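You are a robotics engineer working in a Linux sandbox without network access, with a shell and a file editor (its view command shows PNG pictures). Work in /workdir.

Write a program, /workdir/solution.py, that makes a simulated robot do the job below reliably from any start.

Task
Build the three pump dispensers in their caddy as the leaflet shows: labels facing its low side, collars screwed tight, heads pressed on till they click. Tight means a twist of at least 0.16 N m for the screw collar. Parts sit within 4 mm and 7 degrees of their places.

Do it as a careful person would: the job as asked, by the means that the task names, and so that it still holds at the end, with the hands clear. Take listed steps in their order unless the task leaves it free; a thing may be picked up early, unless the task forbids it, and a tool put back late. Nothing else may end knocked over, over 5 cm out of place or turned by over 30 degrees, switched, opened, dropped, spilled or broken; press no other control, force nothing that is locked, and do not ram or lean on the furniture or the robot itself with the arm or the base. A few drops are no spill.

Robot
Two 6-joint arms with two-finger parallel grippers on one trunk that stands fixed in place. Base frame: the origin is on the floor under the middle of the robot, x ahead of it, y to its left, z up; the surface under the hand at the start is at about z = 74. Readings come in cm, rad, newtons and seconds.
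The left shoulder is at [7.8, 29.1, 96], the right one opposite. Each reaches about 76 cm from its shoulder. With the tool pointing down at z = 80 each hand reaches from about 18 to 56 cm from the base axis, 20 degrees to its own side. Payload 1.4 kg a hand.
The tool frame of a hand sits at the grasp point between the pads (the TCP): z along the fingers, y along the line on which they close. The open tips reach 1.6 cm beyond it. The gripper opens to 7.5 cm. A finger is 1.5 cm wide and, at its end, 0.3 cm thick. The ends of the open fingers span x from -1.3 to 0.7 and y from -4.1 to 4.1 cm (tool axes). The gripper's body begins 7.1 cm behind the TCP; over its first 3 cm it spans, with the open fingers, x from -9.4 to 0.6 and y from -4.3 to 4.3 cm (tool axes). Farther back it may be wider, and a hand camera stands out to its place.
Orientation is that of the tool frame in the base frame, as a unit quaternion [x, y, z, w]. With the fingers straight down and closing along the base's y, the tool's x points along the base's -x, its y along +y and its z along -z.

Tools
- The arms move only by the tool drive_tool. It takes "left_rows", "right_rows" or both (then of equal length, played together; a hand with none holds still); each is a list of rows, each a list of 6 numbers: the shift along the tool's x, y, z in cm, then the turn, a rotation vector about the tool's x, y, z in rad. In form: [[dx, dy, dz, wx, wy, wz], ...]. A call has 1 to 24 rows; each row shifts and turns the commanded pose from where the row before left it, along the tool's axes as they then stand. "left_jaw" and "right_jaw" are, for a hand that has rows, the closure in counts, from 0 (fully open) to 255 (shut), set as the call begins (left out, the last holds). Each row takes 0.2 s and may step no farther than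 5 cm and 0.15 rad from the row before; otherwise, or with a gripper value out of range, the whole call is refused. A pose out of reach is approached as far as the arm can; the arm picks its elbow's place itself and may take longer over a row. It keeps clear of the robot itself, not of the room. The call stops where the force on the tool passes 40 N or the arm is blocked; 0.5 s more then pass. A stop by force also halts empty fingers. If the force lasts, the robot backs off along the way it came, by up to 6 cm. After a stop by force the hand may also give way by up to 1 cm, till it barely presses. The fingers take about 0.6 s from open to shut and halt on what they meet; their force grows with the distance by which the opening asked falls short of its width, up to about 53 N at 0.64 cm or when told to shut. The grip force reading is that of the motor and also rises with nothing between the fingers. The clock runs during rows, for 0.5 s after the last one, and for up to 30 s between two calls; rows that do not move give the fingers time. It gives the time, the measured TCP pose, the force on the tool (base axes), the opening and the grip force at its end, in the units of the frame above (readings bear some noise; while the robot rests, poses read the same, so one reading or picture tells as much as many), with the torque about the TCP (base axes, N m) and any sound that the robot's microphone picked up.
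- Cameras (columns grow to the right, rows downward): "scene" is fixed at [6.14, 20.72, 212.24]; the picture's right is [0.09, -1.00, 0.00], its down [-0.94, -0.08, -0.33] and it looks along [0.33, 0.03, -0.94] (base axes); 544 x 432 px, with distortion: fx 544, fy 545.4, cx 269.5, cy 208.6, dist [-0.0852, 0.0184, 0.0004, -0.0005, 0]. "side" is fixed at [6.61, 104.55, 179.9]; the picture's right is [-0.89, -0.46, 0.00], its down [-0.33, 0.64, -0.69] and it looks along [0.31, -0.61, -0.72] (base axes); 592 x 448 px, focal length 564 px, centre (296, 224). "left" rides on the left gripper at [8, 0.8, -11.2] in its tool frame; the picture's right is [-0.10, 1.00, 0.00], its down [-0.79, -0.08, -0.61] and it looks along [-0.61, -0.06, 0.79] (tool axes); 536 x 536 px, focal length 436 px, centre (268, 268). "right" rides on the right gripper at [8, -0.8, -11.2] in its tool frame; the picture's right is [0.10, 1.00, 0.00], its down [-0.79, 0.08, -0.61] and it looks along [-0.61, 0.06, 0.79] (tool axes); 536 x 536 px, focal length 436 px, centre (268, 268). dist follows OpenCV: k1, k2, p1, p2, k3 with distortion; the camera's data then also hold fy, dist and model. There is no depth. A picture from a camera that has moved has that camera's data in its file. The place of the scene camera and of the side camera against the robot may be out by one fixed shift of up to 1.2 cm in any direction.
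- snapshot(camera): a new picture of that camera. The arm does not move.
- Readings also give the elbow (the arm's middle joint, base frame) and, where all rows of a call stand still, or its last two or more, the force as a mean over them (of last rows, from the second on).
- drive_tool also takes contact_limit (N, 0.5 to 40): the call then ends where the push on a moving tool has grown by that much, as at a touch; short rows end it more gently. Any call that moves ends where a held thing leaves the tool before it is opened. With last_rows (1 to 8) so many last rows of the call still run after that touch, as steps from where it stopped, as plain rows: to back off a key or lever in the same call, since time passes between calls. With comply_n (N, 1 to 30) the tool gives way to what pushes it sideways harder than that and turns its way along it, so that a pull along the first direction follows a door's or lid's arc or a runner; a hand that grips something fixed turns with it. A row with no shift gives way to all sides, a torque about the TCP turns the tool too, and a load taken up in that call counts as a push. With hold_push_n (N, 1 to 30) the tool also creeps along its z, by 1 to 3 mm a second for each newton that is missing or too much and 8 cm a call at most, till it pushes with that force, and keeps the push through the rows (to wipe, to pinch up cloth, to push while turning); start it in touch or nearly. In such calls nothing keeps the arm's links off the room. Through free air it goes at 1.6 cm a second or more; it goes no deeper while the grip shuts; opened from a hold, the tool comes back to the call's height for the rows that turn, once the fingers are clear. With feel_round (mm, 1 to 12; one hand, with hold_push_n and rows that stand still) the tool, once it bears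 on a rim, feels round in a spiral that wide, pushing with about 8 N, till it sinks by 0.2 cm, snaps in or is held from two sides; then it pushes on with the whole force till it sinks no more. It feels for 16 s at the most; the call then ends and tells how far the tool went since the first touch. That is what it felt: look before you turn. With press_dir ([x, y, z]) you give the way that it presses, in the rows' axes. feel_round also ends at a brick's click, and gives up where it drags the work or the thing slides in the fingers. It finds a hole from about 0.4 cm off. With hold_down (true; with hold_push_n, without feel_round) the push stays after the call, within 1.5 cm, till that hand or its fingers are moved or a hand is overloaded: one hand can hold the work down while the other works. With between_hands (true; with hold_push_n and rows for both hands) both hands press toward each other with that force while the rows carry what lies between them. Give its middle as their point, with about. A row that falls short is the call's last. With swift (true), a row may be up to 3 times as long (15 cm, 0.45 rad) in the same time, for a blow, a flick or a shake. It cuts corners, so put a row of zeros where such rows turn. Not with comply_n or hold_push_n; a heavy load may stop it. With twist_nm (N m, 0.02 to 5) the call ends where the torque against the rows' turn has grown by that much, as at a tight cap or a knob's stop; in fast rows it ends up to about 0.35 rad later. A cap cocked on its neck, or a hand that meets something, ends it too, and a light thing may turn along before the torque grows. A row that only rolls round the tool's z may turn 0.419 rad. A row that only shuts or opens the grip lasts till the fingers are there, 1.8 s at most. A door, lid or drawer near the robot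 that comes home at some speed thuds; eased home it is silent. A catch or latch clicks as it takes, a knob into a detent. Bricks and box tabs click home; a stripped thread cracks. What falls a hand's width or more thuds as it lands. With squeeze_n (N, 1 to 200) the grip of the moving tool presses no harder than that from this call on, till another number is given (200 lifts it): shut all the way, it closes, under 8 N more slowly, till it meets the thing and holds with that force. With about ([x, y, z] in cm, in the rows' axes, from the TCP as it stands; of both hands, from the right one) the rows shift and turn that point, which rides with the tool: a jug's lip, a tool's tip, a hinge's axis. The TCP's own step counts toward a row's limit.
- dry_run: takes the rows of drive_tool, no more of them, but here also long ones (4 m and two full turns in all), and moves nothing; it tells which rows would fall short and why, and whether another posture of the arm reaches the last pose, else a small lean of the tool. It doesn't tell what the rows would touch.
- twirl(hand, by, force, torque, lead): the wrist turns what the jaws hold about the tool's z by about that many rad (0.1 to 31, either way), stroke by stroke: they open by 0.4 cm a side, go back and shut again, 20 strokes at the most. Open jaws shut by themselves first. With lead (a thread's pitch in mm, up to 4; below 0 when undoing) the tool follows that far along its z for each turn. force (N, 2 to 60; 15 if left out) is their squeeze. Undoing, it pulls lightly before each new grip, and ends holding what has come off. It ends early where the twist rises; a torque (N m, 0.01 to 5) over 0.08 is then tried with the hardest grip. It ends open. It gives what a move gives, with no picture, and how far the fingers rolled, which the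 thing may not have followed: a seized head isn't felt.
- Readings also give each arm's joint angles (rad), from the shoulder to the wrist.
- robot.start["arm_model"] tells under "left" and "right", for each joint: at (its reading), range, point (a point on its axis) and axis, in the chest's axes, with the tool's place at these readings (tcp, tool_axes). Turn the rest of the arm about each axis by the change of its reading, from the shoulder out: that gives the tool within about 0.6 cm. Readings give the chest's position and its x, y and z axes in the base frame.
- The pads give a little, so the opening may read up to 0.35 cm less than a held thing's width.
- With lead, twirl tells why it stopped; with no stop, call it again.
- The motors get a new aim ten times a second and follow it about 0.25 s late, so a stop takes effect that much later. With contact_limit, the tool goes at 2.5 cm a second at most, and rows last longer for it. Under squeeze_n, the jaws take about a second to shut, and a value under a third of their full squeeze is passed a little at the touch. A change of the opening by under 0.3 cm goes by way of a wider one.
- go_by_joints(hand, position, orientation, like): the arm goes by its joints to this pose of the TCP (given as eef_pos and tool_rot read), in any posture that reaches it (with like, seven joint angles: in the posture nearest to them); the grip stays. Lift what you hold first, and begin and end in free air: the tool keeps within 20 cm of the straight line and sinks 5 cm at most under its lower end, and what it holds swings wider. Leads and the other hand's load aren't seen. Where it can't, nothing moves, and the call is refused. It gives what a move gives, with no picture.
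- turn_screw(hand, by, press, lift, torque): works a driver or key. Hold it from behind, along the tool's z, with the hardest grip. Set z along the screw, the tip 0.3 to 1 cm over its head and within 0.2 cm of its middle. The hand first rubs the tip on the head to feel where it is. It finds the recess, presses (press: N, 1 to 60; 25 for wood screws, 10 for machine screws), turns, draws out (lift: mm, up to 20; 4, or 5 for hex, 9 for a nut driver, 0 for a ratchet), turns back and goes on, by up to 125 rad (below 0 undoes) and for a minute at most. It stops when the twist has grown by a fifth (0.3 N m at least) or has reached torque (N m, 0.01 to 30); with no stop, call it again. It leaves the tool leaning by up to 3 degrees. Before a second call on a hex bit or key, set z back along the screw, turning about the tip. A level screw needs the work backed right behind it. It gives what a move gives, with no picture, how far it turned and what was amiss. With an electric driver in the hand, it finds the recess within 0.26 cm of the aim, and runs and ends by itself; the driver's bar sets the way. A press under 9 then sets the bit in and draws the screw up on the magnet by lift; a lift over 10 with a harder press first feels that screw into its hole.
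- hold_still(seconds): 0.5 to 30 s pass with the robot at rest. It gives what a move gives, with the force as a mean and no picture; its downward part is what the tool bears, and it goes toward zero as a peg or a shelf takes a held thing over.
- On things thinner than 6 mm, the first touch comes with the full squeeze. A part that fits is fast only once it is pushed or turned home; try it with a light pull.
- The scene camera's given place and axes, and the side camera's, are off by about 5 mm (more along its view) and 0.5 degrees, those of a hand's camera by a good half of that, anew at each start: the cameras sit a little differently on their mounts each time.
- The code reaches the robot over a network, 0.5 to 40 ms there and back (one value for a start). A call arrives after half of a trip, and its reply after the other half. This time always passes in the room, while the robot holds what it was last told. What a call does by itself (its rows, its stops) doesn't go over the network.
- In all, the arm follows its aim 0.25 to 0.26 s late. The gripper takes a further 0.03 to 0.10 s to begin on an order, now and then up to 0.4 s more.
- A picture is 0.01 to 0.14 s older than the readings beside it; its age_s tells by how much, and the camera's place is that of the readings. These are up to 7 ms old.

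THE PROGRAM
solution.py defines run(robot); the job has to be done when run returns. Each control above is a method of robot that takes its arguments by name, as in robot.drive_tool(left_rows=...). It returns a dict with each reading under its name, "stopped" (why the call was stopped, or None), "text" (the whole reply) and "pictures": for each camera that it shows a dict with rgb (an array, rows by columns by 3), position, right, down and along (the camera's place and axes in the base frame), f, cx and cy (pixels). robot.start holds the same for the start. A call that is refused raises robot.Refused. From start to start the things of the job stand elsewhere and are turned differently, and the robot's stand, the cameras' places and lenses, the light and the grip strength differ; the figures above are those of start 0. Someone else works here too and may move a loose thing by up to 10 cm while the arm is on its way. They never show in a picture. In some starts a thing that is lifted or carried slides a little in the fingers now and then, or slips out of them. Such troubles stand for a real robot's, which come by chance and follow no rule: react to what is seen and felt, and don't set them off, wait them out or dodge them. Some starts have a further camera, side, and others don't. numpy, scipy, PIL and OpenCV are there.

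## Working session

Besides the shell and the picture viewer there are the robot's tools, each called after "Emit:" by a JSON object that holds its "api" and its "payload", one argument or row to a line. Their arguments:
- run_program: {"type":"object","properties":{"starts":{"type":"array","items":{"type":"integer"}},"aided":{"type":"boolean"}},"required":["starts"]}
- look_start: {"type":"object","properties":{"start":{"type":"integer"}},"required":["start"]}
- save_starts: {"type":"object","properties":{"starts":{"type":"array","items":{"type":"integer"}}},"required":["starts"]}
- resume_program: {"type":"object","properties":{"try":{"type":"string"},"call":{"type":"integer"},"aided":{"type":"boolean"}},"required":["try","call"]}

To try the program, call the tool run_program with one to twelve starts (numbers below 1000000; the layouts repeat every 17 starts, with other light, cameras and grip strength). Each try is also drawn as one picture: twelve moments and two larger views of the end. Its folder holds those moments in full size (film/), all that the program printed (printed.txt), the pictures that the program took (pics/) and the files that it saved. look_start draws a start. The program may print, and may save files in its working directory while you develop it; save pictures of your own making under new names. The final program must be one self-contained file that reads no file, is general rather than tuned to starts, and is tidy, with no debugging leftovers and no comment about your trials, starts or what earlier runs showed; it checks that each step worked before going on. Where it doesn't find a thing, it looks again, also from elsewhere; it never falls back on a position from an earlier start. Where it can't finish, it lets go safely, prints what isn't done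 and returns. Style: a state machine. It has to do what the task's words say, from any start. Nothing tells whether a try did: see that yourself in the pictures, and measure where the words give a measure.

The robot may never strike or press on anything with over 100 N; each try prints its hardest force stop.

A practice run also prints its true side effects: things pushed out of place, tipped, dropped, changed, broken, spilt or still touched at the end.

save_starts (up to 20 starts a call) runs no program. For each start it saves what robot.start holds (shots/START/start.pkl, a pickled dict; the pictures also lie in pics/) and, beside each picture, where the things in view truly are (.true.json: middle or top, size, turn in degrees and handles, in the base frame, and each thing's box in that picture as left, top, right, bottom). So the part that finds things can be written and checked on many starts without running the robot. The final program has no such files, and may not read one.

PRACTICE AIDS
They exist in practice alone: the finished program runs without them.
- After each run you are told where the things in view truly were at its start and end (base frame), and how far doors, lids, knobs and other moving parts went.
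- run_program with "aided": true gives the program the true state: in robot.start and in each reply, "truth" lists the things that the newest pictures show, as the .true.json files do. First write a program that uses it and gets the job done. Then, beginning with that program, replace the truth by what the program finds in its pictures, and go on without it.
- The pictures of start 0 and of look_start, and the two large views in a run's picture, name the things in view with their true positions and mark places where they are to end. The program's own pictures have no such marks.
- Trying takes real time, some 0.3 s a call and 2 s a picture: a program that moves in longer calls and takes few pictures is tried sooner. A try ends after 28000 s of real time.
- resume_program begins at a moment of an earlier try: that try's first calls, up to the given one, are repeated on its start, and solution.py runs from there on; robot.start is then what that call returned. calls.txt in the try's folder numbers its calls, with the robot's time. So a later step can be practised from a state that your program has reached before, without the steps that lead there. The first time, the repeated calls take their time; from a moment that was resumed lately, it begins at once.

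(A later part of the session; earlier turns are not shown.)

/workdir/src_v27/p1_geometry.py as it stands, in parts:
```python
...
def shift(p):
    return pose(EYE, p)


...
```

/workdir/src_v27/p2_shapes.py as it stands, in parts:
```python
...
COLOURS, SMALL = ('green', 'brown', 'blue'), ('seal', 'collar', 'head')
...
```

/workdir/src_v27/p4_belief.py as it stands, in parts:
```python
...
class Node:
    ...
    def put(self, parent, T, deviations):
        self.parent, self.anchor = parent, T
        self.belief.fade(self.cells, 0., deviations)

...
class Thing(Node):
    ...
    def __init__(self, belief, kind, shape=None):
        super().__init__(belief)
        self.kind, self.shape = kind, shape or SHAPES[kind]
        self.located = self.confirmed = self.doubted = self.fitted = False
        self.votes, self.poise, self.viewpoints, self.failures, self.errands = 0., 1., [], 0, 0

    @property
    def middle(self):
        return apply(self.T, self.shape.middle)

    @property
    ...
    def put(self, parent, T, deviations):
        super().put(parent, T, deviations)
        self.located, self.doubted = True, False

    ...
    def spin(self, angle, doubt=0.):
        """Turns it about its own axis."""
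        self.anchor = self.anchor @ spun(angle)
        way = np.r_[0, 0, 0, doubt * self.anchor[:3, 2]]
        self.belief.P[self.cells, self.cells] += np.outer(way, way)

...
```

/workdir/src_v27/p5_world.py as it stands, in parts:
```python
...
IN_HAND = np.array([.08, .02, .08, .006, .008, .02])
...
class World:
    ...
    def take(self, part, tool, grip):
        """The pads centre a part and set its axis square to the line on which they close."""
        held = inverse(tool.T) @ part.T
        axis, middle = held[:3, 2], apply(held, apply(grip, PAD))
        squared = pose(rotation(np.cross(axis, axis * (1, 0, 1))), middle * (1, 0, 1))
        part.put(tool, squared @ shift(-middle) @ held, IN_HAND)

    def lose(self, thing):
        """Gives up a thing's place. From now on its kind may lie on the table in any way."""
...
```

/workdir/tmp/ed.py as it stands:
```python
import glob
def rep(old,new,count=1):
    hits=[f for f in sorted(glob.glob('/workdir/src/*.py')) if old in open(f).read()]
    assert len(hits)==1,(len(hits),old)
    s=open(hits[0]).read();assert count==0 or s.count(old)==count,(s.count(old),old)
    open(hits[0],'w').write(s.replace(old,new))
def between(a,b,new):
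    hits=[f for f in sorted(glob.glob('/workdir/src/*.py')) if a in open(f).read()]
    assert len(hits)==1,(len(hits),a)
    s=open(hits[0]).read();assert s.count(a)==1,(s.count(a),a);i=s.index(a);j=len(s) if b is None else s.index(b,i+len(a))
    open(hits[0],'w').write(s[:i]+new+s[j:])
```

```bash
cd /workdir/tmp; cat > e30.py <<'EOF'
from ed import *
rep('''        """The pads centre a part and set its axis square to the line on which they close."""
''','''        """The pads centre a part and set its axis square to the line on which they close.

        A head may also spin a little between them.
        """
''')
rep('''        part.put(tool, squared @ shift(-middle) @ held, IN_HAND)
''','''        part.put(tool, squared @ shift(-middle) @ held, IN_HAND)
        part.spin(0, .1 * (part.kind == 'head'))
''')
rep('''        self.votes, self.poise, self.viewpoints, self.failures, self.errands = 0., 1., [], 0, 0

''','''        self.votes, self.poise, self.viewpoints, self.failures, self.errands = 0., 1., [], 0, 0

    def __str__(self):
        return self.kind + ' bottle' * (self.kind in COLOURS)

''')
EOF
python e30.py; cd ..; grep -n "\.kind)" src/p*.py | grep "%"; grep -n "% .*kind" src/p*.py; cat src/p7*.py
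```

```text
src/p5_world.py:618:                    raise Setback('the %s in the hand faces another way' % thing.kind)
src/p8_task.py:102:        raise Setback('got no clear view of the %s' % thing.kind)
src/p8_task.py:145:            raise Setback('found no %s' % self.wanted.kind)
src/p8_task.py:260:            raise Setback('found no place to put the %s down' % part.kind)
src/p8_task.py:292:            raise Setback('the %s is no longer where it was' % part.kind)
src/p8_task.py:301:            raise Setback('the fingers did not close on the %s' % part.kind)
src/p8_task.py:347:                raise Setback('the %s is no longer where it was' % part.kind)
src/p8_task.py:562:            raise self.misfit('the %s does not sit in its place' % part.kind)
src/p5_world.py:618:                    raise Setback('the %s in the hand faces another way' % thing.kind)
src/p6_motion.py:229:                raise Slip('the %s slipped out of the %s hand' % (load.kind, self.side))
src/p8_task.py:22:        return bottle if self.kind in COLOURS else '%s of the %s' % (self.kind, bottle)
src/p8_task.py:102:        raise Setback('got no clear view of the %s' % thing.kind)
src/p8_task.py:145:            raise Setback('found no %s' % self.wanted.kind)
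src/p8_task.py:260:            raise Setback('found no place to put the %s down' % part.kind)
src/p8_task.py:292:            raise Setback('the %s is no longer where it was' % part.kind)
src/p8_task.py:301:            raise Setback('the fingers did not close on the %s' % part.kind)
src/p8_task.py:347:                raise Setback('the %s is no longer where it was' % part.kind)
src/p8_task.py:562:            raise self.misfit('the %s does not sit in its place' % part.kind)


# ------------------------------------------------------------------------------------- plans

class Part(NamedTuple):
    """How a kind of part is held and fitted. Heights are along its own axis."""
    floor: float    # the fingertips stay above this height
    ceiling: float  # or below this one, when they come from the other end
    width: float    # width between the fingers
    squeeze: float
    seat: float     # height of its place above the bottom of the bottle
    entry: float    # height above its place at which it may first touch
    snug: float     # height above its place from which it has hardly any play
    leans: tuple    # attitudes, besides upright and its falls, in which it may be put on the table


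PARTS = {
    **{colour: Part(10.55, 12., 2.42, 45, 0., 5., 0., ((90, 90),)) for colour in COLOURS},
    'seal': Part(.68, .58, 2.42, 40, 11.4, .85, .85, ((0, 17), (0, 100))),
    'pump': Part(.45, 1.85, 1.49, 45, 12.65, 11.2, 3.2, ((0, 29), (0, 57))),
    'collar': Part(.5, 1.7, 3.18, 35, 11.6, 5.05, 1.45, ((0, 17), (0, 100), (0, 180))),
    'head': Part(.45, 1.65, 2.4, 45, 15.4, 1.3, 1.3, ((0, 17), (0, -17), (0, 100), (0, -100))),
}
HEADINGS, TILTS = np.radians(np.mgrid[0:360:10, -180:180:5])
WIDE, NARROW, HOVER, RAKE_GAP = 2.4, 1.6, 2.5, 1.3
REST = np.array([-2.1, -.05, 1.4, 1.3, 1.57, 0])


class Place(NamedTuple):
    """Where a part is to be put: a pose on the caddy or a bottle, or on the table (no anchor)."""
    anchor: Thing
    local: np.ndarray
    entry: float

    @property
    def T(self):
        return self.anchor.T @ self.local if self.anchor else self.local


class Plan(NamedTuple):
    """One carry or drag of a part. grip is the pose of the tool in the frame of the part."""
    cost: float
    arm: Arm = None
    part: Thing = None
    grip: np.ndarray = None
    place: Place = None


def cheapest(plans):
    return min([Plan(math.inf), *plans], key=lambda plan: plan.cost)


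def beside_nozzle(kind, headings):
    """1 where the fingers close across a head's nozzle, and 0 where they close along it."""
    return abs(np.sin(headings)) if kind == 'head' else 1.


def grips(kind, headings, tilts):
    """Poses of the tool in the frame of a part. Fingers under a head's nozzle take its skirt."""
    R, spec = tool_axes(headings, tilts), PARTS[kind]
    tip = .55 * abs(np.cos(tilts)) + .56 * abs(np.sin(tilts))
    height = np.where(abs(tilts) < 2.2, spec.floor + tip, spec.ceiling - tip)
    height = np.where(beside_nozzle(kind, headings) > .6, height, np.maximum(-np.cos(tilts) / 2, 0))
    return pose(R, np.multiply.outer(height, UP) - R @ PAD)


def raised(T, height):
    return shift(height * UP) @ T


def withdrawn(T):
    """The pose from which the hand comes to a grip, and to which it leaves."""
    return raised(T, 1.5) @ shift((0, 0, -4))


def lift_of(part):
    """The rise that frees a part from where it rests."""
    return PARTS[part.kind].entry + 1.3 if isinstance(part.parent, Thing) else HOVER


def awkwardness(room, poses, opening, allowed=True, margin=.8, loads=()):
    """Cost of each column of tool poses: infinite if one of them is out of reach or not free."""
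    hand = hand_balls(opening, loads)
    hand[:, 3] -= ramp(hand[:, 2], -4, -1)
    cost = np.where(allowed & (poses[0][..., 2, 2] < .2), 0., np.inf)
    for T in poses:
        rows = np.isfinite(cost)
        q = room.tool.joints_for(T[rows])
        gaps = room.clearance(q, hand)
        cramped = ramp(np.minimum(q - LOWEST, HIGHEST - q), .35, 0)
        here = (cramped ** 2).sum(1) + 3 * ramp(q[:, 2], .9, .3) ** 2 + 2 * ramp(gaps, 2.5, .1) ** 2
        free = (gaps > margin) & within_limits(q, .06)
        cost[rows] = np.where(free, np.maximum(cost[rows], here), np.inf)
    return cost


def grip_costs(arm, part, T, lift, spare, ignore, allowed=True):
    """Cost of each heading and tilt for a part at T, with room to come, go and lift it."""
    T = T @ grips(part.kind, HEADINGS, TILTS)
    slant, beside = abs(T[..., 2, 1]), beside_nozzle(part.kind, HEADINGS)
    allowed = allowed & (slant < .5) & ((beside > .6) | (TILTS < -.9) | (TILTS > 1.55))
    cost = awkwardness(Room(arm, ignore, False), [T, withdrawn(T), raised(T, lift)],
                       PARTS[part.kind].width + spare, allowed)
    return cost + 3 * slant + 2.5 * ramp(beside, .95, .6) ** 2


def pick_costs(arm, part):
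    """Cost of each grip on a part where it is. One that is in a hand keeps the grip it has."""
    if not isinstance(part.parent, Tool):
        misgiving = part.failures * arm.random.uniform(1, 3, HEADINGS.shape)
        return grip_costs(arm, part, part.T, lift_of(part), WIDE, []) + misgiving
    likeness = np.einsum('htij,ji->ht', tool_axes(HEADINGS, TILTS), part.local()[:3, :3])
    return np.where((likeness == likeness.max()) & (part.parent is arm.tool), 0., np.inf)


def place_costs(arm, part, place, allowed=True):
    """Cost of each grip for putting a part in a place."""
    cost = grip_costs(arm, part, place.T, place.entry + HOVER, NARROW, [part], allowed)
    if place.anchor:
        return cost + 3 * (TILTS - .1) ** 2
    return cost + np.interp(place.T[2, 2], (.4, .5, .9, .92, .99), (8, 30, 30, 4, 0))


def fitting_costs(arm, part, place):
    """The same, but more where the tilt can't be a bit off, as after a slide in the fingers."""
    cost = place_costs(arm, part, place)
    return cost + 2 * np.isinf(np.roll(cost, 1, 1) + np.roll(cost, -1, 1))


def best_carry(arm, part, picks, place, places):
    """The cheapest grip that serves at the start and at the place, in any turn that looks alike."""
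    count = len(HEADINGS)
    turns = range(0, count, count if part.kind == 'head' else
                  count // 2 if part.kind in COLOURS else 1)
    costs = np.array([picks + np.roll(places, -k, 0) for k in turns])
    k, *grip = np.unravel_index(costs.argmin(), costs.shape)
    return Plan(costs.min(), arm, part, grips(part.kind, HEADINGS[tuple(grip)], TILTS[tuple(grip)]),
                place._replace(local=place.local @ spun(HEADINGS[turns[k], 0])))


def carry_to(part, picks, place):
    """The cheapest way for either arm to take a part to a place."""
    return cheapest(best_carry(arm, part, costs, place,
                               place_costs(arm, part, place, np.isfinite(costs).any(0)))
                    for arm, costs in picks.items() if np.isfinite(costs).any())


def on_table(world, points, border):
    """Which points lie within a border round the span of all places where something has stood."""
    known = np.array(world.footprints + [(35, -10), (45, 40)] * (border > 10))
    low, high = known.min(0) - border, known.max(0) + border
    return np.all((points[:, :2] > low) & (points[:, :2] < high), 1)


def table_spots(world, step, border):
    x, y = grid(np.arange(-20, 90, step), np.arange(-100, 110, step))
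    spots = np.c_[x, y, 0 * x + TABLE]
    reach = np.min([norm(spots - base_of(sign), axis=1) for sign in SIDES.values()], 0)
    return spots[on_table(world, spots, border) & (reach < 88)]


def room_round(world, points, ignore):
    """Distance from points to the nearest thing."""
    return distance_to([t for t in [*world.things, world.trunk] if t.located and t is not ignore],
                       points)


def rack_places(world):
    """The free holes of the rack."""
    rack, pumps = world.one('rack'), [pump for pump in world.all('pump') if pump.located]
    holes = [Place(rack, shift((x, 0, RACK_TOP)), PARTS['pump'].entry) for x in RACK_HOLES]
    return [hole for hole in holes if rack.located
            and not any(pump.parent is rack and gap(pump.T, hole.T)[0] < 3 for pump in pumps)]


def attitudes(part):
    """The ways in which one turn of the hand can put a part on the table, leaning no further."""
    falls = [EYE] * (part.kind != 'pump') + part.shape.falls
    falls += [attitude(*lean) for lean in PARTS[part.kind].leans]
    if isinstance(part.parent, Tool):
        tilt = math.pi - lean_of(part.local())
        return [fall for fall in falls if part.kind == 'pump' or abs(lean_of(fall) - tilt) < 1.6]
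    if part.kind == 'pump':
        return part.shape.falls
    return [fall for fall in falls if -.15 < lean_of(part.T) - lean_of(fall) < 1.8]


def relay_places(world, part, toward):
    """Poses on free spots of the table, or in the rack, where a part can wait for a better grip."""
    spots, shape = table_spots(world, 2., 0), part.shape
    free = room_round(world, spots + 1.5 * UP, part) - shape.radius
    reach = np.array([norm((spots - base_of(sign))[:, :2], axis=1) for sign in SIDES.values()])
    detour = norm(spots - part.p, axis=1) + norm(spots - toward, axis=1)
    merit = np.minimum(free, 9) - abs(reach - 38).min(0) / 4 - detour / 25 - 1e3 * (free < 2.5)
    chosen = []
    for shared in (0, 1) * 3:
        k = (merit - shared * reach.max(0) / 2).argmax()
        chosen += [spots[k]] * bool(merit[k] > -500)
        merit = merit - 1e3 * (norm(spots - spots[k], axis=1) < 9)
    places = [Place(None, shape.resting(spot, yaw, fall), .5)
              for fall in attitudes(part) for spot in chosen
              for yaw in np.arange(0, 6.2 if shape.period or lean_of(fall) else .1, math.pi / 6)]
    return places + (rack_places(world) if part.kind == 'pump' else [])


def plan_relay(part, picks, goal, fittings):
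    """Puts a part down so that it can be fitted from there, or else so that it leans less.

    A head that can only be taken by its skirt may go on its stem askew, to be turned there.
    """
    plan, arm = Plan(math.inf), next(iter(picks))
    places = relay_places(arm.world, part, goal.T[:3, 3])
    if part.kind == 'head' and all(np.isinf(costs[:, abs(TILTS[0]) < .8]).all()
                                   for costs in picks.values()):
        places += [goal._replace(local=goal.local @ spun(yaw))
                   for yaw in np.linspace(-1.75, 1.75, 8)]
    for place in places:
        carry = carry_to(part, picks, place)
        if carry.cost + 3 < plan.cost:
            onward = cheapest(
                best_carry(arm, part, grip_costs(arm, part, place.T, place.entry + 2, WIDE, [part],
                                                 np.isfinite(costs).any(0)), goal, costs)
                for arm, costs in fittings.items() if np.isfinite(costs).any()).cost
            if place.T[2, 2] > part.T[2, 2] + .3 or isinstance(part.parent, Tool):
                onward = min(onward, 25)
            elif part.T[2, 2] < .9:
                onward = min(onward, arm.random.uniform(40, 50))
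            plan = cheapest([plan, carry._replace(cost=carry.cost + onward + 3)])
    return plan


@contextlib.contextmanager
def filled(caddy):
    """Lets the caddy take up the room that it will need when the dispensers are built."""
    empty, caddy.shape = caddy.shape, FULL_CADDY
    try:
        yield
    finally:
        caddy.shape = empty


def plan_aside(arms, part):
    """Takes a part to a spot where it's easy to get at, even when the caddy is full."""
    world, picks = arms[0].world, {arm: pick_costs(arm, part) for arm in arms}
    with filled(world.one('caddy')):
        return cheapest(carry_to(part, picks, place)
                        for place in relay_places(world, part, world.one('caddy').p))


def trouble(arms, part, move=0 * UP):
    """Cost of the tenth best grip on a part, or on the part after a move."""
    return np.sort([grip_costs(arm, part, shift(move) @ part.T, HOVER, WIDE, [part])
                    for arm in arms], axis=None)[9]


def remote(arms, part):
    """Whether a part is so hard to grip that it should first be brought nearer."""
    return trouble(arms, part) > (3 if part.kind in SMALL and part.T[2, 2] > .9 else 9)


def handle(part):
    """The point of a part's axis where it is best pushed, and its radius there."""
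    if part.kind in COLOURS:
        return apply(part.T, UP * (2 if part.T[2, 2] > .9 else 5)), 3.1
    if part.kind == 'pump':
        return part.p, 1.2
    return apply(part.T, part.shape.middle * (1, 0, 1)), PARTS[part.kind].width / 2


def drag_moves(arms, part):
    """Free straight ways that bring a part nearer to where it's easy to grip, and what is left."""
    world, ways = arms[0].world, turn(2, np.arange(0, 6.2, .2))[..., 0]
    moves = np.vstack([length * ways for length in (4, 7, 10, 14, 18, 23)])
    shares, (start, _) = np.linspace(0, 1.1, 12)[:, None], handle(part)
    rooms = np.array([room_round(world, start + shares * move, part) for move in moves])
    free = rooms.min(1) > np.minimum(min(part.shape.radius + .5, 4), rooms[:, 0] - .3)
    moves = moves[free & on_table(world, start + moves, 10)]
    costs = np.array([3 * trouble(arms, part, move) for move in moves])
    costs = costs + 25 * ~on_table(world, start + moves, 6)
    now, *left = [np.min(costs + norm(moves - move, axis=1), initial=np.inf)
                  for move in (0 * UP, *moves)]
    return [(move, cost) for move, cost in zip(moves, left) if cost < now - 2]


def flank_starts(part):
    """Poses in which the flank of the shut fingers lies on a part's top edge.

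    Gives them with the ways in which they pull, their leeway to pull askew, and their costs. The
    fingers reach over the part and bear on its far edge, so that it can't tip.
    """
    top, radius = handle(part)
    top[2] = apply(part.T, part.shape.points)[:, 2].max()
    R = tool_axes(*grid(np.arange(0, 6.28, .09), np.arange(.14, 1.3, .05),
                        np.arange(-2.2, 2.3, .1)))
    lower = np.c_[np.ones(len(R)), -np.sign(R[:, 2, 1]), np.ones(len(R))]
    normals = (R @ (lower * (0, .985, .17))[..., None])[..., 0]
    ways, down = normals * (1, 1, 0) / norm(normals[:, :2], axis=1)[:, None], -normals[:, 2]
    edge = top - ways * radius
    costs = 2 * (ways * R[..., 0]).sum(1) ** 2 + 2 * ramp(down, .5, .1)
    return (pose(R, edge - (R @ (lower * FLANK)[..., None])[..., 0]), ways,
            .07 + .25 * ramp(down, .6, .85) * (part.kind != 'seal'),
            np.where((down > .1) & (down < .97), costs, np.inf))


def rake_starts(part):
    """The same for a pump whose tube stands beside a part, to push it where fingers can't."""
    headings, sides, leans, spins = grid(np.arange(0, 6.2, .2), np.arange(0, 6.2, .79),
                                         np.arange(.05, 1.3, .2), np.arange(0, 6.2, .3))
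    R = turn(2, sides) @ turn(1, leans) @ turn(2, spins + .04 * sides - sides)
    ways, (middle, radius) = turn(2, headings)[..., 0], handle(part)
    tips = middle - ways * (radius + RAKE_GAP) - max(1, .6 * radius) * R[..., 2]
    tips[:, 2] = middle[2] - .25 * (middle[2] - TABLE)
    gaps = [piece.distance(apply(inverse(part.T), tips + way)) - .06 * along
            for piece in part.shape.pieces for along in (0, 1, 2, 4, 7)
            for way in (along * R[..., 2], along * R[..., 2] + .8 * UP)]
    return (pose(R, tips - PUMP_TIP * R[..., 2]), ways, .01,
            np.where(np.min(gaps, 0) > .8, 2 * leans ** 2, np.inf))


def plan_drag(arm, part, moves, pump=None):
    """Draws a part along the table with the fingers, or with a pump that lies so in the hand.

    The plan's grip is the pose of the hand, or of the pump, against the part's position.
    """
    probes, ways, leeway, costs = flank_starts(part) if pump is None else rake_starts(part)
    starts, floor, hand = probes, TABLE - .65, dict(opening=0)
    if pump is not None:
        starts, floor = probes @ inverse(pump), TABLE
        hand = dict(opening=PARTS['pump'].width, margin=1., loads=[(SHAPES['pump'], pump)])
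    room, plans = Room(arm, [part], False, floor), []
    useful = np.any([1 - ways @ move / norm(move) < leeway for move, _ in moves], 0)
    costs = costs + awkwardness(Room(arm, (), False) if part.kind in COLOURS else room,
                                [starts, raised(starts, 2), raised(starts, 4)],
                                allowed=useful & np.isfinite(costs), **hand)
    costs += part.failures * arm.random.uniform(0, 1, len(costs))
    for move, left in moves:
        askew = (1 - ways @ move / norm(move)) / leeway
        total = np.where(askew < 1, costs + 2 * askew, np.inf)
        rows = np.argsort(total)[:min(150, np.isfinite(total).sum())]
        if len(rows):
            poses = [shift(share * move) @ starts[rows] for share in (1, .75, .5, .25)]
            total = total[rows] + awkwardness(room, [*poses, raised(poses[0], 4)], **hand)
            plans.append(Plan(total.min() + left / 2 + norm(move) / 8, arm, part,
                              shift(-part.p) @ probes[rows[total.argmin()]],
                              Place(None, shift(move) @ part.T, 0.)))
    return cheapest(plans)


def plan_borrow(arm, part, moves):
    """Takes a pump out of the rack with the grip that serves best for raking a part."""
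    rack, plans = arm.world.one('rack'), []
    holes = {pump: Place(rack, pump.local(), PARTS['pump'].entry) for pump in arm.world.all('pump')
             if pump.located and pump.parent is rack}
    picks = {pump: pick_costs(arm, pump) + fitting_costs(arm, pump, hole).min(0) / 2
             for pump, hole in holes.items()}
    for column in np.flatnonzero(abs(TILTS[0] - .7) < .6)[::2] if picks else ():
        pump = min(picks, key=lambda pump: picks[pump][:, column].min())
        row = picks[pump][:, column].argmin()
        if np.isfinite(picks[pump][row, column]):
            grip = grips('pump', HEADINGS[row, column], TILTS[row, column])
            cost = picks[pump][row, column] + plan_drag(arm, part, moves, inverse(grip)).cost
            plans.append(Plan(cost, arm, pump, grip, holes[pump]))
    return cheapest(plans)


def plan_fetch(arms, part):
    """Brings a part that is hard to grip to an easier spot, by the surest means at hand."""
    holder = next((arm for arm in arms if arm.load), None)
    plan = Plan(math.inf) if holder else plan_aside(arms, part)
    moves = drag_moves(arms, part) if plan.cost > 4 and remote(arms, part) else []
    if not moves:
        return plan
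    if holder:
        return plan_drag(holder, part, moves, holder.load.local())
    if part.kind not in COLOURS:
        plan = cheapest([plan, *(plan_drag(arm, part, moves) for arm in arms)])
    if plan.cost < 5:
        return plan
    return cheapest([plan, *(plan_borrow(arm, part, moves) for arm in arms)])


class Strokes(NamedTuple):
    """The tilt of the hand that screws a collar, and the headings between which it can turn."""
    cost: float
    arm: Arm
    tilt: float
    first: float
    last: float


def plan_strokes(arm, collar):
    """The longest free sweep of a hand round a collar, clockwise from its first heading."""
    T = standing(collar.p) @ grips('collar', HEADINGS, TILTS)
    room, opening = Room(arm, [collar], False), PARTS['collar'].width + NARROW
    costs = awkwardness(room, [T, raised(T, -.6)], opening, abs(TILTS) < 1.3)
    costs[np.isinf(awkwardness(room, [withdrawn(T)], opening, np.isfinite(costs)))] = np.inf
    best, total, step = Strokes(math.inf, arm, 0., 0., 0.), costs, HEADINGS[1, 0]
    for count in range(1, 16):
        total = total + np.roll(costs, count, 0)
        here = total / (count + 1) + 3 * (TILTS - .2) ** 2 + 4 / (count * step)
        k = np.unravel_index(here.argmin(), here.shape)
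        if here[k] < best.cost:
            best = Strokes(here[k], arm, TILTS[k], HEADINGS[k], HEADINGS[k] - count * step)
    return best


def viewpoints(arm, room, target, distance, near):
    """Free postures from which the arm's camera shows a point, past its load, with their costs."""
    tool, camera = arm.tool, arm.world.cameras[arm.side].local()
    outward = math.atan2(*(target - base_of(tool.sign))[1::-1])
    turns, tilts, ranges, asides = grid(np.arange(-1.8, 1.9, .3), np.arange(-.7, 1.2, .2),
                                        distance * np.array([1, 1.25, 1.6, 2.1]),
                                        (-.25, .25) if arm.load else (0,))
    R = tool_axes(outward + turns, tilts)
    rays = np.c_[asides, 0 * asides - .24, np.sqrt(.94 - asides ** 2)]
    rays = (R @ camera[:3, :3] @ rays[..., None])[..., 0]
    eyes = target - ranges[:, None] * rays
    q = tool.joints_for(pose(R, eyes - R @ camera[:3, 3]))
    cost = (ranges / distance + 2 * ramp(rays[:, 2], -.75, -.2)
            + norm((q - tool.q if near is None else 4 * (q - near)) * LEVERS, axis=1) / 150)
    free = room.clearance(q, arm.balls()) > min(3 + 2 * tool.doubt(), FAR - .1)
    free &= (rays[:, 2] < -.15) & within_limits(q, .12)
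    return q[free], rays[free], cost[free]


def best_view(arm, points, distance, thing=None, near=None):
    """Cost and posture of the arm's best view of some points, unlike earlier views of that thing.

    The other arm is taken to make way, unless it holds the thing: that is best seen across the
    fingers, to show how it has swung between them.
    """
    world, best, target = arm.world, (np.inf, None), points.mean(0)
    holder = [arm.other.tool] if thing and thing is arm.other.load else []
    bodies = [body for body in world.bodies(world.cameras[arm.side])
              if body.root() in holder or not isinstance(body.root(), Tool)]
    postures, rays, costs = viewpoints(arm, Room(arm, (), bool(holder)), target, distance, near)
    costs = costs + 2 * bool(arm.load)
    for eye in thing.viewpoints if thing else ():
        costs = costs + 2 * ramp(rays @ (target - eye) / norm(target - eye), .8, 1)
    if holder:
        costs = costs + 5 * ramp(abs(rays @ holder[0].T[:3, 1]), .7, .1)
    if thing and thing.ambiguous:
        costs = costs + ramp(rays[:, 2], -.85, -.97)
        costs = costs + 2 * ramp(abs(rays @ thing.T[:3, 2]), .7, .3) * (thing.kind == 'collar')
    for k in np.argsort(costs)[:60]:
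        if costs[k] > best[0]:
            break
        view = arm.view_from(postures[k])
        scenery = Scenery(view, bodies, holder, world.belief.x)
        best = min(best, (costs[k] + 5 * scenery.hides(points, None, thing).mean(), postures[k]),
                   key=lambda offer: offer[0])
    return best
```

```bash
cd /workdir; cat src/p6*.py
```

```text
# ------------------------------------------------------------------------------------ motion

# How far each joint may come to rest from its aim, and how they do so together in a straight arm.
SCATTER = np.array([1.5, 2.5, 5, 4, 1.5, 3]) * 1e-3
STRETCHED = np.array([0, -.02, .04, -.02, 0, 0])
LEVERS = np.array([55., 55, 50, 27, 22, 14])
SUBSETS = np.array(list(itertools.product((0., 1.), repeat=6)))
FAR = 6.
FINGER_BALLS = np.array([
    (.1, .15, 1.2, .35), (0, .3, .3, .5), (-1, .3, .3, .5), (0, .4, -.8, .55), (-1.3, .4, -.8, .6),
    (-2.3, .4, -1.2, .6), (-.2, .7, -2.3, .8), (-1.7, .7, -2.3, .8), (-3.2, .6, -2.6, .8),
    (-.5, 1.1, -4, 1.1), (-2.5, 1.1, -4, 1.1), (-4.6, 1, -4.3, 1.1), (-.8, 1.4, -6, 1.4),
    (-3.2, 1.4, -6, 1.4), (-5.6, 1.4, -6, 1.4), (-8, 1.4, -6.3, 1.4)])
PALM_BALLS = np.array([(x, y, -8.3, 1.9) for x in (-8, -4.4, -.8) for y in (-3, 0, 3)]
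                      + [(-4.4, 0, -12, 3.2), (2, 0, -12.3, 1.8), (5.3, 0, -12.3, 1.8),
                         (9, 0, -12, 2.7)])


def shape_balls(shape, T):
    """Rows of centre and radius of balls that roughly fill a shape at T."""
    balls = []
    for piece in shape.pieces:
        long = piece.half.argmax()
        radius = max(.5, 1.15 * np.delete(piece.half, long).max())
        span = max(0., piece.half[long] - .7 * radius)
        for along in np.linspace(-span, span, 1 + min(5, math.ceil(2 * span / radius))):
            balls.append((*apply(T, piece.middle + along * EYE[long]), radius))
    return np.array(balls)


def hand_balls(opening, loads=()):
    """Balls of the hand and of loads (shape, pose), in the tool's frame."""
    finger = FINGER_BALLS + (0, opening / 2, 0, 0)
    return np.vstack([finger, finger * (1, -1, 1, 1), PALM_BALLS,
                      *(shape_balls(shape, T) for shape, T in loads)])


def carried(T, balls):
    """Centres of a hand's balls at each of its poses."""
    return balls[:, :3] @ np.swapaxes(T[:, :3, :3], 1, 2) + T[:, None, :3, 3]


def within_limits(q, margin=.04):
    return np.all((q > LOWEST + margin) & (q < HIGHEST - margin), -1)


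def ball_gaps(centres, radii, others, other_radii):
    """Least gap between two sets of balls, for each posture."""
    squares = ((centres ** 2).sum(-1)[..., :, None] + (others ** 2).sum(-1)[..., None, :]
               - 2 * centres @ np.swapaxes(others, -1, -2))
    return (np.sqrt(abs(squares)) - radii[:, None] - other_radii).min((-1, -2))


class Room:
    """What one arm has to keep clear of. A lower floor lets it come closer to the table."""

    def __init__(self, arm, ignore=(), other_arm=True, floor=TABLE):
        self.arm, self.tool, self.floor, world = arm, arm.tool, floor, arm.world
        self.blocks = [(piece, inverse(T), apply(T, piece.middle), 1.5 * (thing is world.trunk))
                       for thing in [*world.things, world.trunk]
                       if thing.located and thing.root() is not self.tool and thing not in ignore
                       for T in [thing.T] for piece in thing.shape.blocks]
        self.other = None
        if other_arm:
            hand = hand_balls(arm.other.tool.opening)
            centres, radii = arm.other.tool.balls
            self.other = (np.vstack([centres, apply(arm.other.tool.T, hand[:, :3])]),
                          np.r_[radii, hand[:, 3]])

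    def clearance(self, q, hand):
        """Least gap, up to FAR, for postures (n, 6) and the hand's balls. Below 0: they touch."""
        gaps = np.full(len(q), -FAR)
        valid = within_limits(q, -.02)
        if not valid.any():
            return gaps
        T = self.tool.pose_at(q[valid])
        arm, arm_radii = self.tool.arm_balls(q[valid])
        outer = carried(T, hand)
        centres, radii = np.hstack([arm[:, 2:], outer]), np.r_[arm_radii[2:], hand[:, 3]]
        points, sizes = centres.reshape(-1, 3), np.tile(radii, len(T))
        free = np.minimum(points[:, 2] - self.floor - sizes, FAR)
        squares = (points ** 2).sum(1)
        for piece, back, middle, bonus in self.blocks:
            near = np.flatnonzero(squares - 2 * points @ middle + middle @ middle
                                  < (piece.radius + FAR + 4) ** 2)
            if len(near):
                free[near] = np.minimum(free[near], piece.distance(apply(back, points[near]))
                                        - sizes[near] + bonus)
        free = np.minimum(free.reshape(len(T), -1).min(1), self.arm.trunk_gaps(q[valid], hand))
        if self.other:
            free = np.minimum(free, ball_gaps(centres, radii, *self.other) - 1)
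        own = ball_gaps(outer, hand[:, 3], arm[:, :11], arm_radii[:11])
        gaps[valid] = np.where(own < 0, np.minimum(own, free), free)
        return gaps


class Route:
    """Searches for a way between two postures by straight legs in the joints' space."""

    def __init__(self, arm, goal, margin, steady):
        self.tool, self.random, self.margin, self.steady = arm.tool, arm.random, margin, steady
        self.room, self.hand, self.loaded = Room(arm), arm.balls(), bool(arm.load)
        self.ends = np.array([arm.tool.q, goal])
        self.poses = self.tool.pose_at(self.ends)
        self.gaps = self.room.clearance(self.ends, self.hand)

    def allows(self, q):
        """The margin holds everywhere but near the two ends, where the gap may only grow.

        A load stays over the table.
        """
        T = self.tool.pose_at(q)
        away = norm(T[:, None, :3, 3] - self.poses[:, :3, 3], axis=2)
        needed = np.minimum((self.gaps - .2 + .2 * away).min(1), self.margin)
        allowed = self.room.clearance(q, self.hand) >= needed
        if self.loaded:
            allowed &= T[:, 0, 3] > min(24, self.poses[:, 0, 3].min() - 2)
        if self.steady:
            up = self.poses[:, 2, :3]
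            allowed &= (T[:, 2, :3] @ up.T).max(1) > min(.95, up[0] @ up[1])
        return allowed

    def joins(self, a, b):
        shares = np.linspace(0, 1, 3 + int(norm((b - a) * LEVERS) / 1.3))[1:-1, None]
        return self.allows(a + shares * (b - a)).all()

    def stops(self, count):
        """Free postures on the way, the shortest detours first."""
        random, (start, goal) = self.random, self.ends
        shares = np.clip(random.uniform(-.3, 1.3, (count, 1)), 0, 1)
        sizes = random.uniform(.1, 1, (count, 1))
        middles = start + shares * (goal - start)
        T = self.tool.pose_at(middles)
        T[::2] = [blend(*self.poses, share) for share in shares[::2, 0]]
        T[:, :3, 3] += sizes * (random.normal(0, 10, (count, 3)) + 18 * UP)
        q = np.vstack([self.tool.joints_for(T), middles + sizes * random.normal(0, .5, (count, 6))])
        q = q[within_limits(q)]
        q = q[self.allows(q)]
        return q[np.argsort(norm((q[:, None] - self.ends) * LEVERS, axis=2).sum(1))]

    def find(self):
        start, goal = self.ends
        if self.joins(start, goal):
            return [goal]
        outward, inward = [], []
        stops = self.stops(400)
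        for q in [*stops[:90:3], *stops[90::8]]:
            first, last = self.joins(start, q), self.joins(q, goal)
            if first and last:
                return [q, goal]
            outward += [q] * bool(first)
            inward += [q] * bool(last)
        pairs = list(itertools.product(outward, inward))
        for k in self.random.permutation(len(pairs))[:120]:
            if self.joins(*pairs[k]):
                return [*pairs[k], goal]
        return None


class Arm:
    """Drives one hand. It keeps the commanded posture and learns how far the joints trail it."""

    def __init__(self, world, side):
        self.world, self.side, self.tool = world, side, world.tools[side]
        self.random = np.random.default_rng(0)
        self.other = self.reply = None
        self.sounds, self.caution = '', 0.
        self.aim, self.adrift = read_joints(world.robot.start, side), False
        self.trail = np.c_[np.zeros(6), FRICTION]
        self.trail_doubt = np.tile(np.diag([.004, .003]) ** 2, (6, 1, 1))

    @property
    def load(self):
        return next((t for t in self.world.things if t.located and t.parent is self.tool), None)

    @property
    def force(self):
        return np.array(self.reply[self.side + '_force'])

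    def balls(self):
        loads = [(self.load.shape, self.load.local())] if self.load else []
        return hand_balls(self.tool.opening, loads)

    def view_from(self, q):
        picture = self.world.robot.start['pictures'][self.side]
        return View(picture, self.tool.pose_at(q) @ self.world.cameras[self.side].local())

    def trunk_gaps(self, q, hand):
        """The robot keeps a hand off its trunk by the commanded pose, not by the true one."""
        T, gaps = forward(self.tool.sign, q + self.trail[:, 0]), np.full(len(q), FAR)
        near = np.flatnonzero(T[:, 0, 3] < 42)
        if len(near):
            points = carried(T[near], hand).reshape(-1, 3)
            away = np.min([piece.distance(points) for piece in TRUNK.pieces], 0)
            gaps[near] = np.minimum((away.reshape(len(near), -1) - hand[:, 3]).min(1) + .5, FAR)
        return gaps

    def read(self, reply):
        self.reply, q = reply, read_joints(reply, self.side)
        self.tool.update(q, self.aim - q, reply[self.side + '_opening'])

    def command(self, aims, **options):
        """Plays commanded postures, one to a row. Gives the reason if the robot stopped."""
        steps = []
        for aim in aims:
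            before = steps[-1] if steps else self.aim
            distance, angle = gap(*forward(self.tool.sign, np.array([before, aim])))
            count = 1 + int(max(distance / 4.5, angle / .135))
            steps += [before + (aim - before) * (k + 1) / count for k in range(count)]
        for first in range(0, len(steps), 24):
            part = np.clip([self.aim, *steps[first:first + 24]], LOWEST + .003, HIGHEST - .003)
            T = forward(self.tool.sign, np.vstack([self.aim, part[1:]]))
            moves = inverse(T[:-1]) @ T[1:]
            rows = np.c_[moves[:, :3, 3], rotvec(moves[:, :3, :3])]
            reply = self.world.robot.drive_tool(**{self.side + '_rows': rows.tolist()}, **options)
            self.aim = read_joints(reply, self.side) if reply['stopped'] else part[-1]
            self.read(reply)
            self.other.read(reply)
            self.sounds += str(reply.get('heard') or '')
            short = 'out of reach' in reply['text']
            if short and not reply['stopped']:
                self.aim = self.tool.q + self.trail[:, 0]
            self.adrift |= short or bool(reply['stopped'])
            load = self.load
            if load and self.tool.opening < .6:
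                self.world.lose(load)
                raise Slip('the %s slipped out of the %s hand' % (load.kind, self.side))
            if short:
                raise Setback('the %s arm fell short of its aim' % self.side)
            if 'leant on' in reply['text']:
                return 'it touched something'
            if reply['stopped']:
                return reply['stopped']
        return None

    def lead(self, path):
        """Commands for a path, each joint ahead by as much as it trails, and the ways they go."""
        last, aims, ways = self.tool.q, [self.aim], np.zeros(6)
        for q in path:
            moving = abs(q - last) > 6e-4
            ways, last = np.where(moving, np.sign(q - last), ways), np.where(moving, q, last)
            aims.append(np.where(moving, q + self.trail[:, 0] + ways * self.trail[:, 1], aims[-1]))
        return aims[1:] + aims[-1:], ways

    def follow(self, path):
        """Goes along postures through free air."""
        start = self.tool.q
        for _ in range(3):
            aims, ways = self.lead(path)
            stopped = self.command(aims)
            if not stopped:
                return self.learn(ways, norm(self.tool.q - start))
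            self.caution = min(self.caution + .3, 1.5)
            if norm(self.force) > 8 or 'blocked;' not in stopped:
                break
            path = path[norm((np.array(path) - self.tool.q) * LEVERS, axis=1).argmin():]
        raise Setback('the %s arm was stopped: %s' % (self.side, stopped))

    def work(self, path, **options):
        """Goes along postures in touch with something."""
        return self.command(self.lead(path)[0], **options)

    def learn(self, ways, travel):
        """Kalman filter for each joint's sag and friction, from how far it trailed in free air."""
        lag = self.aim - self.tool.q
        self.trail_doubt += np.diag([.001 + .003 * min(travel, 1), .0003]) ** 2
        for j in np.flatnonzero(ways):
            row, doubt = np.array([1, ways[j]]), self.trail_doubt[j]
            gain = doubt @ row / (row @ doubt @ row + SCATTER[j] ** 2)
            self.trail[j] += gain * np.clip(lag[j] - row @ self.trail[j], -.012, .012)
            doubt -= np.outer(gain, row @ doubt)
        if (abs(lag) > 2 * FRICTION + .04).any() and norm(self.force) > 12:
            self.relax()
            raise Setback('the %s arm is held back' % self.side)
        self.adrift |= bool((abs(lag) > 2 * FRICTION + .06).any())

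    def relax(self):
        """Takes the load off the joints."""
        self.command([self.tool.q + self.trail[:, 0]])

    def jaws(self, opening, squeeze=200):
        counts = np.interp(opening, (0, .99, 2.19, 4., 5.7, 7.5), (255, 220, 180, 120, 60, 0))
        self.command([self.aim] * 2, **{self.side + '_jaw': int(counts)}, squeeze_n=squeeze)

    def regain(self):
        """After a stop the commanded pose isn't known: this sets it anew. Needs free air."""
        aim = np.clip(self.tool.q + self.trail[:, 0], LOWEST + .01, HIGHEST - .01)
        T = forward(self.tool.sign, aim)
        reply = self.world.robot.go_by_joints(
            hand=self.side, position=T[:3, 3].tolist(),
            orientation=Rotation.from_matrix(T[:3, :3]).as_quat().tolist(),
            like=np.insert(aim, 2, 0).tolist())
        self.aim, self.adrift = aim, False
        self.read(reply)

    def route(self, goal):
        """Stops on a way to a posture. A load stays upright if it can, and a bottle always."""
        load = self.load
        for margin, steady in ((2., load), (1.6, load), (1.2, load and load.kind in COLOURS)):
            stops = Route(self, goal, margin + self.caution + 2 * self.tool.doubt(), steady).find()
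            if stops:
                return stops
        raise Setback('found no free way for the %s arm' % self.side)

    def travel(self, goal):
        """Goes round all obstacles to a posture."""
        if self.adrift:
            self.regain()
        stops = self.route(goal)
        path = []
        for a, b in zip([self.tool.q, *stops], stops):
            count = 1 + int(norm((b - a) * LEVERS) / (3.5 if self.load else 5.))
            shares = np.linspace(0, 1, count + 1)[1:]
            eased = (shares + np.sin(shares * math.pi / 2) ** 2) / 2
            path += [a + share * (b - a) for share in eased]
        self.follow(path)

    def postures(self, poses):
        q = self.tool.joints_for(poses, .5)
        gaps = self.trunk_gaps(np.reshape(q, (-1, 6)), hand_balls(self.tool.opening))
        if not within_limits(q, .003).all() or gaps[-1] < .2:
            raise OutOfReach('a pose is out of reach of the %s arm' % self.side)
        return q

    def line(self, goal, step):
        """Postures along the straight way to a pose."""
        start = self.tool.T
        distance, angle = gap(start, goal)
        shares = np.linspace(0, 1, 2 + int(max(distance, 25 * angle) / step))[1:]
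        return self.postures(np.array([blend(start, goal, share) for share in shares]))

    def glide(self, goal, step=1.5):
        self.follow(self.line(goal, step))

    def retreat(self, goal):
        """Glides toward a pose as far as that is in reach."""
        for share in (1, .7, .4):
            with contextlib.suppress(OutOfReach):
                return self.glide(blend(self.tool.T, goal, share), 1.2)

    def step_toward(self, goal, point, slack):
        """The move of some joints that should leave the least error, and the error as it is now.

        point is in the tool's frame. slack holds the errors that count as 1: its shifts and turns.
        """
        T = self.tool.T
        error = np.r_[apply(goal, point) - apply(T, point), rotvec(goal[:3, :3] @ T[:3, :3].T)]
        error, J = error / slack, self.tool.twists(apply(T, point)) / slack[:, None]
        A = J * SUBSETS[:, None]
        moves = np.linalg.solve(np.swapaxes(A, 1, 2) @ A + 20 * np.eye(6), (error @ A)[..., None])
        left = ((error - (A @ moves)[..., 0]) ** 2).sum(1) + ((A * SCATTER) ** 2).sum((1, 2))
        left += ((A @ STRETCHED * ramp(self.tool.q[2], 1., .5)) ** 2).sum(1)
        return moves[1 + left[1:].argmin(), :, 0], norm(error)

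    def settle(self, goal, point, slack, tries=7):
        """Creeps up on a pose. Gives the error that is left, as a multiple of the slack."""
        for attempt in range(tries + 1):
            move, error = self.step_toward(goal, point, slack)
            if error < 1 + .08 * attempt or attempt == tries:
                return error
            self.follow([self.tool.q + share * move for share in (.6, 1)])

    def strain(self, point, push):
        """By how much the joints give way when that point pushes down."""
        return -push * self.tool.twists(point)[2] / 100 / STIFFNESS
```

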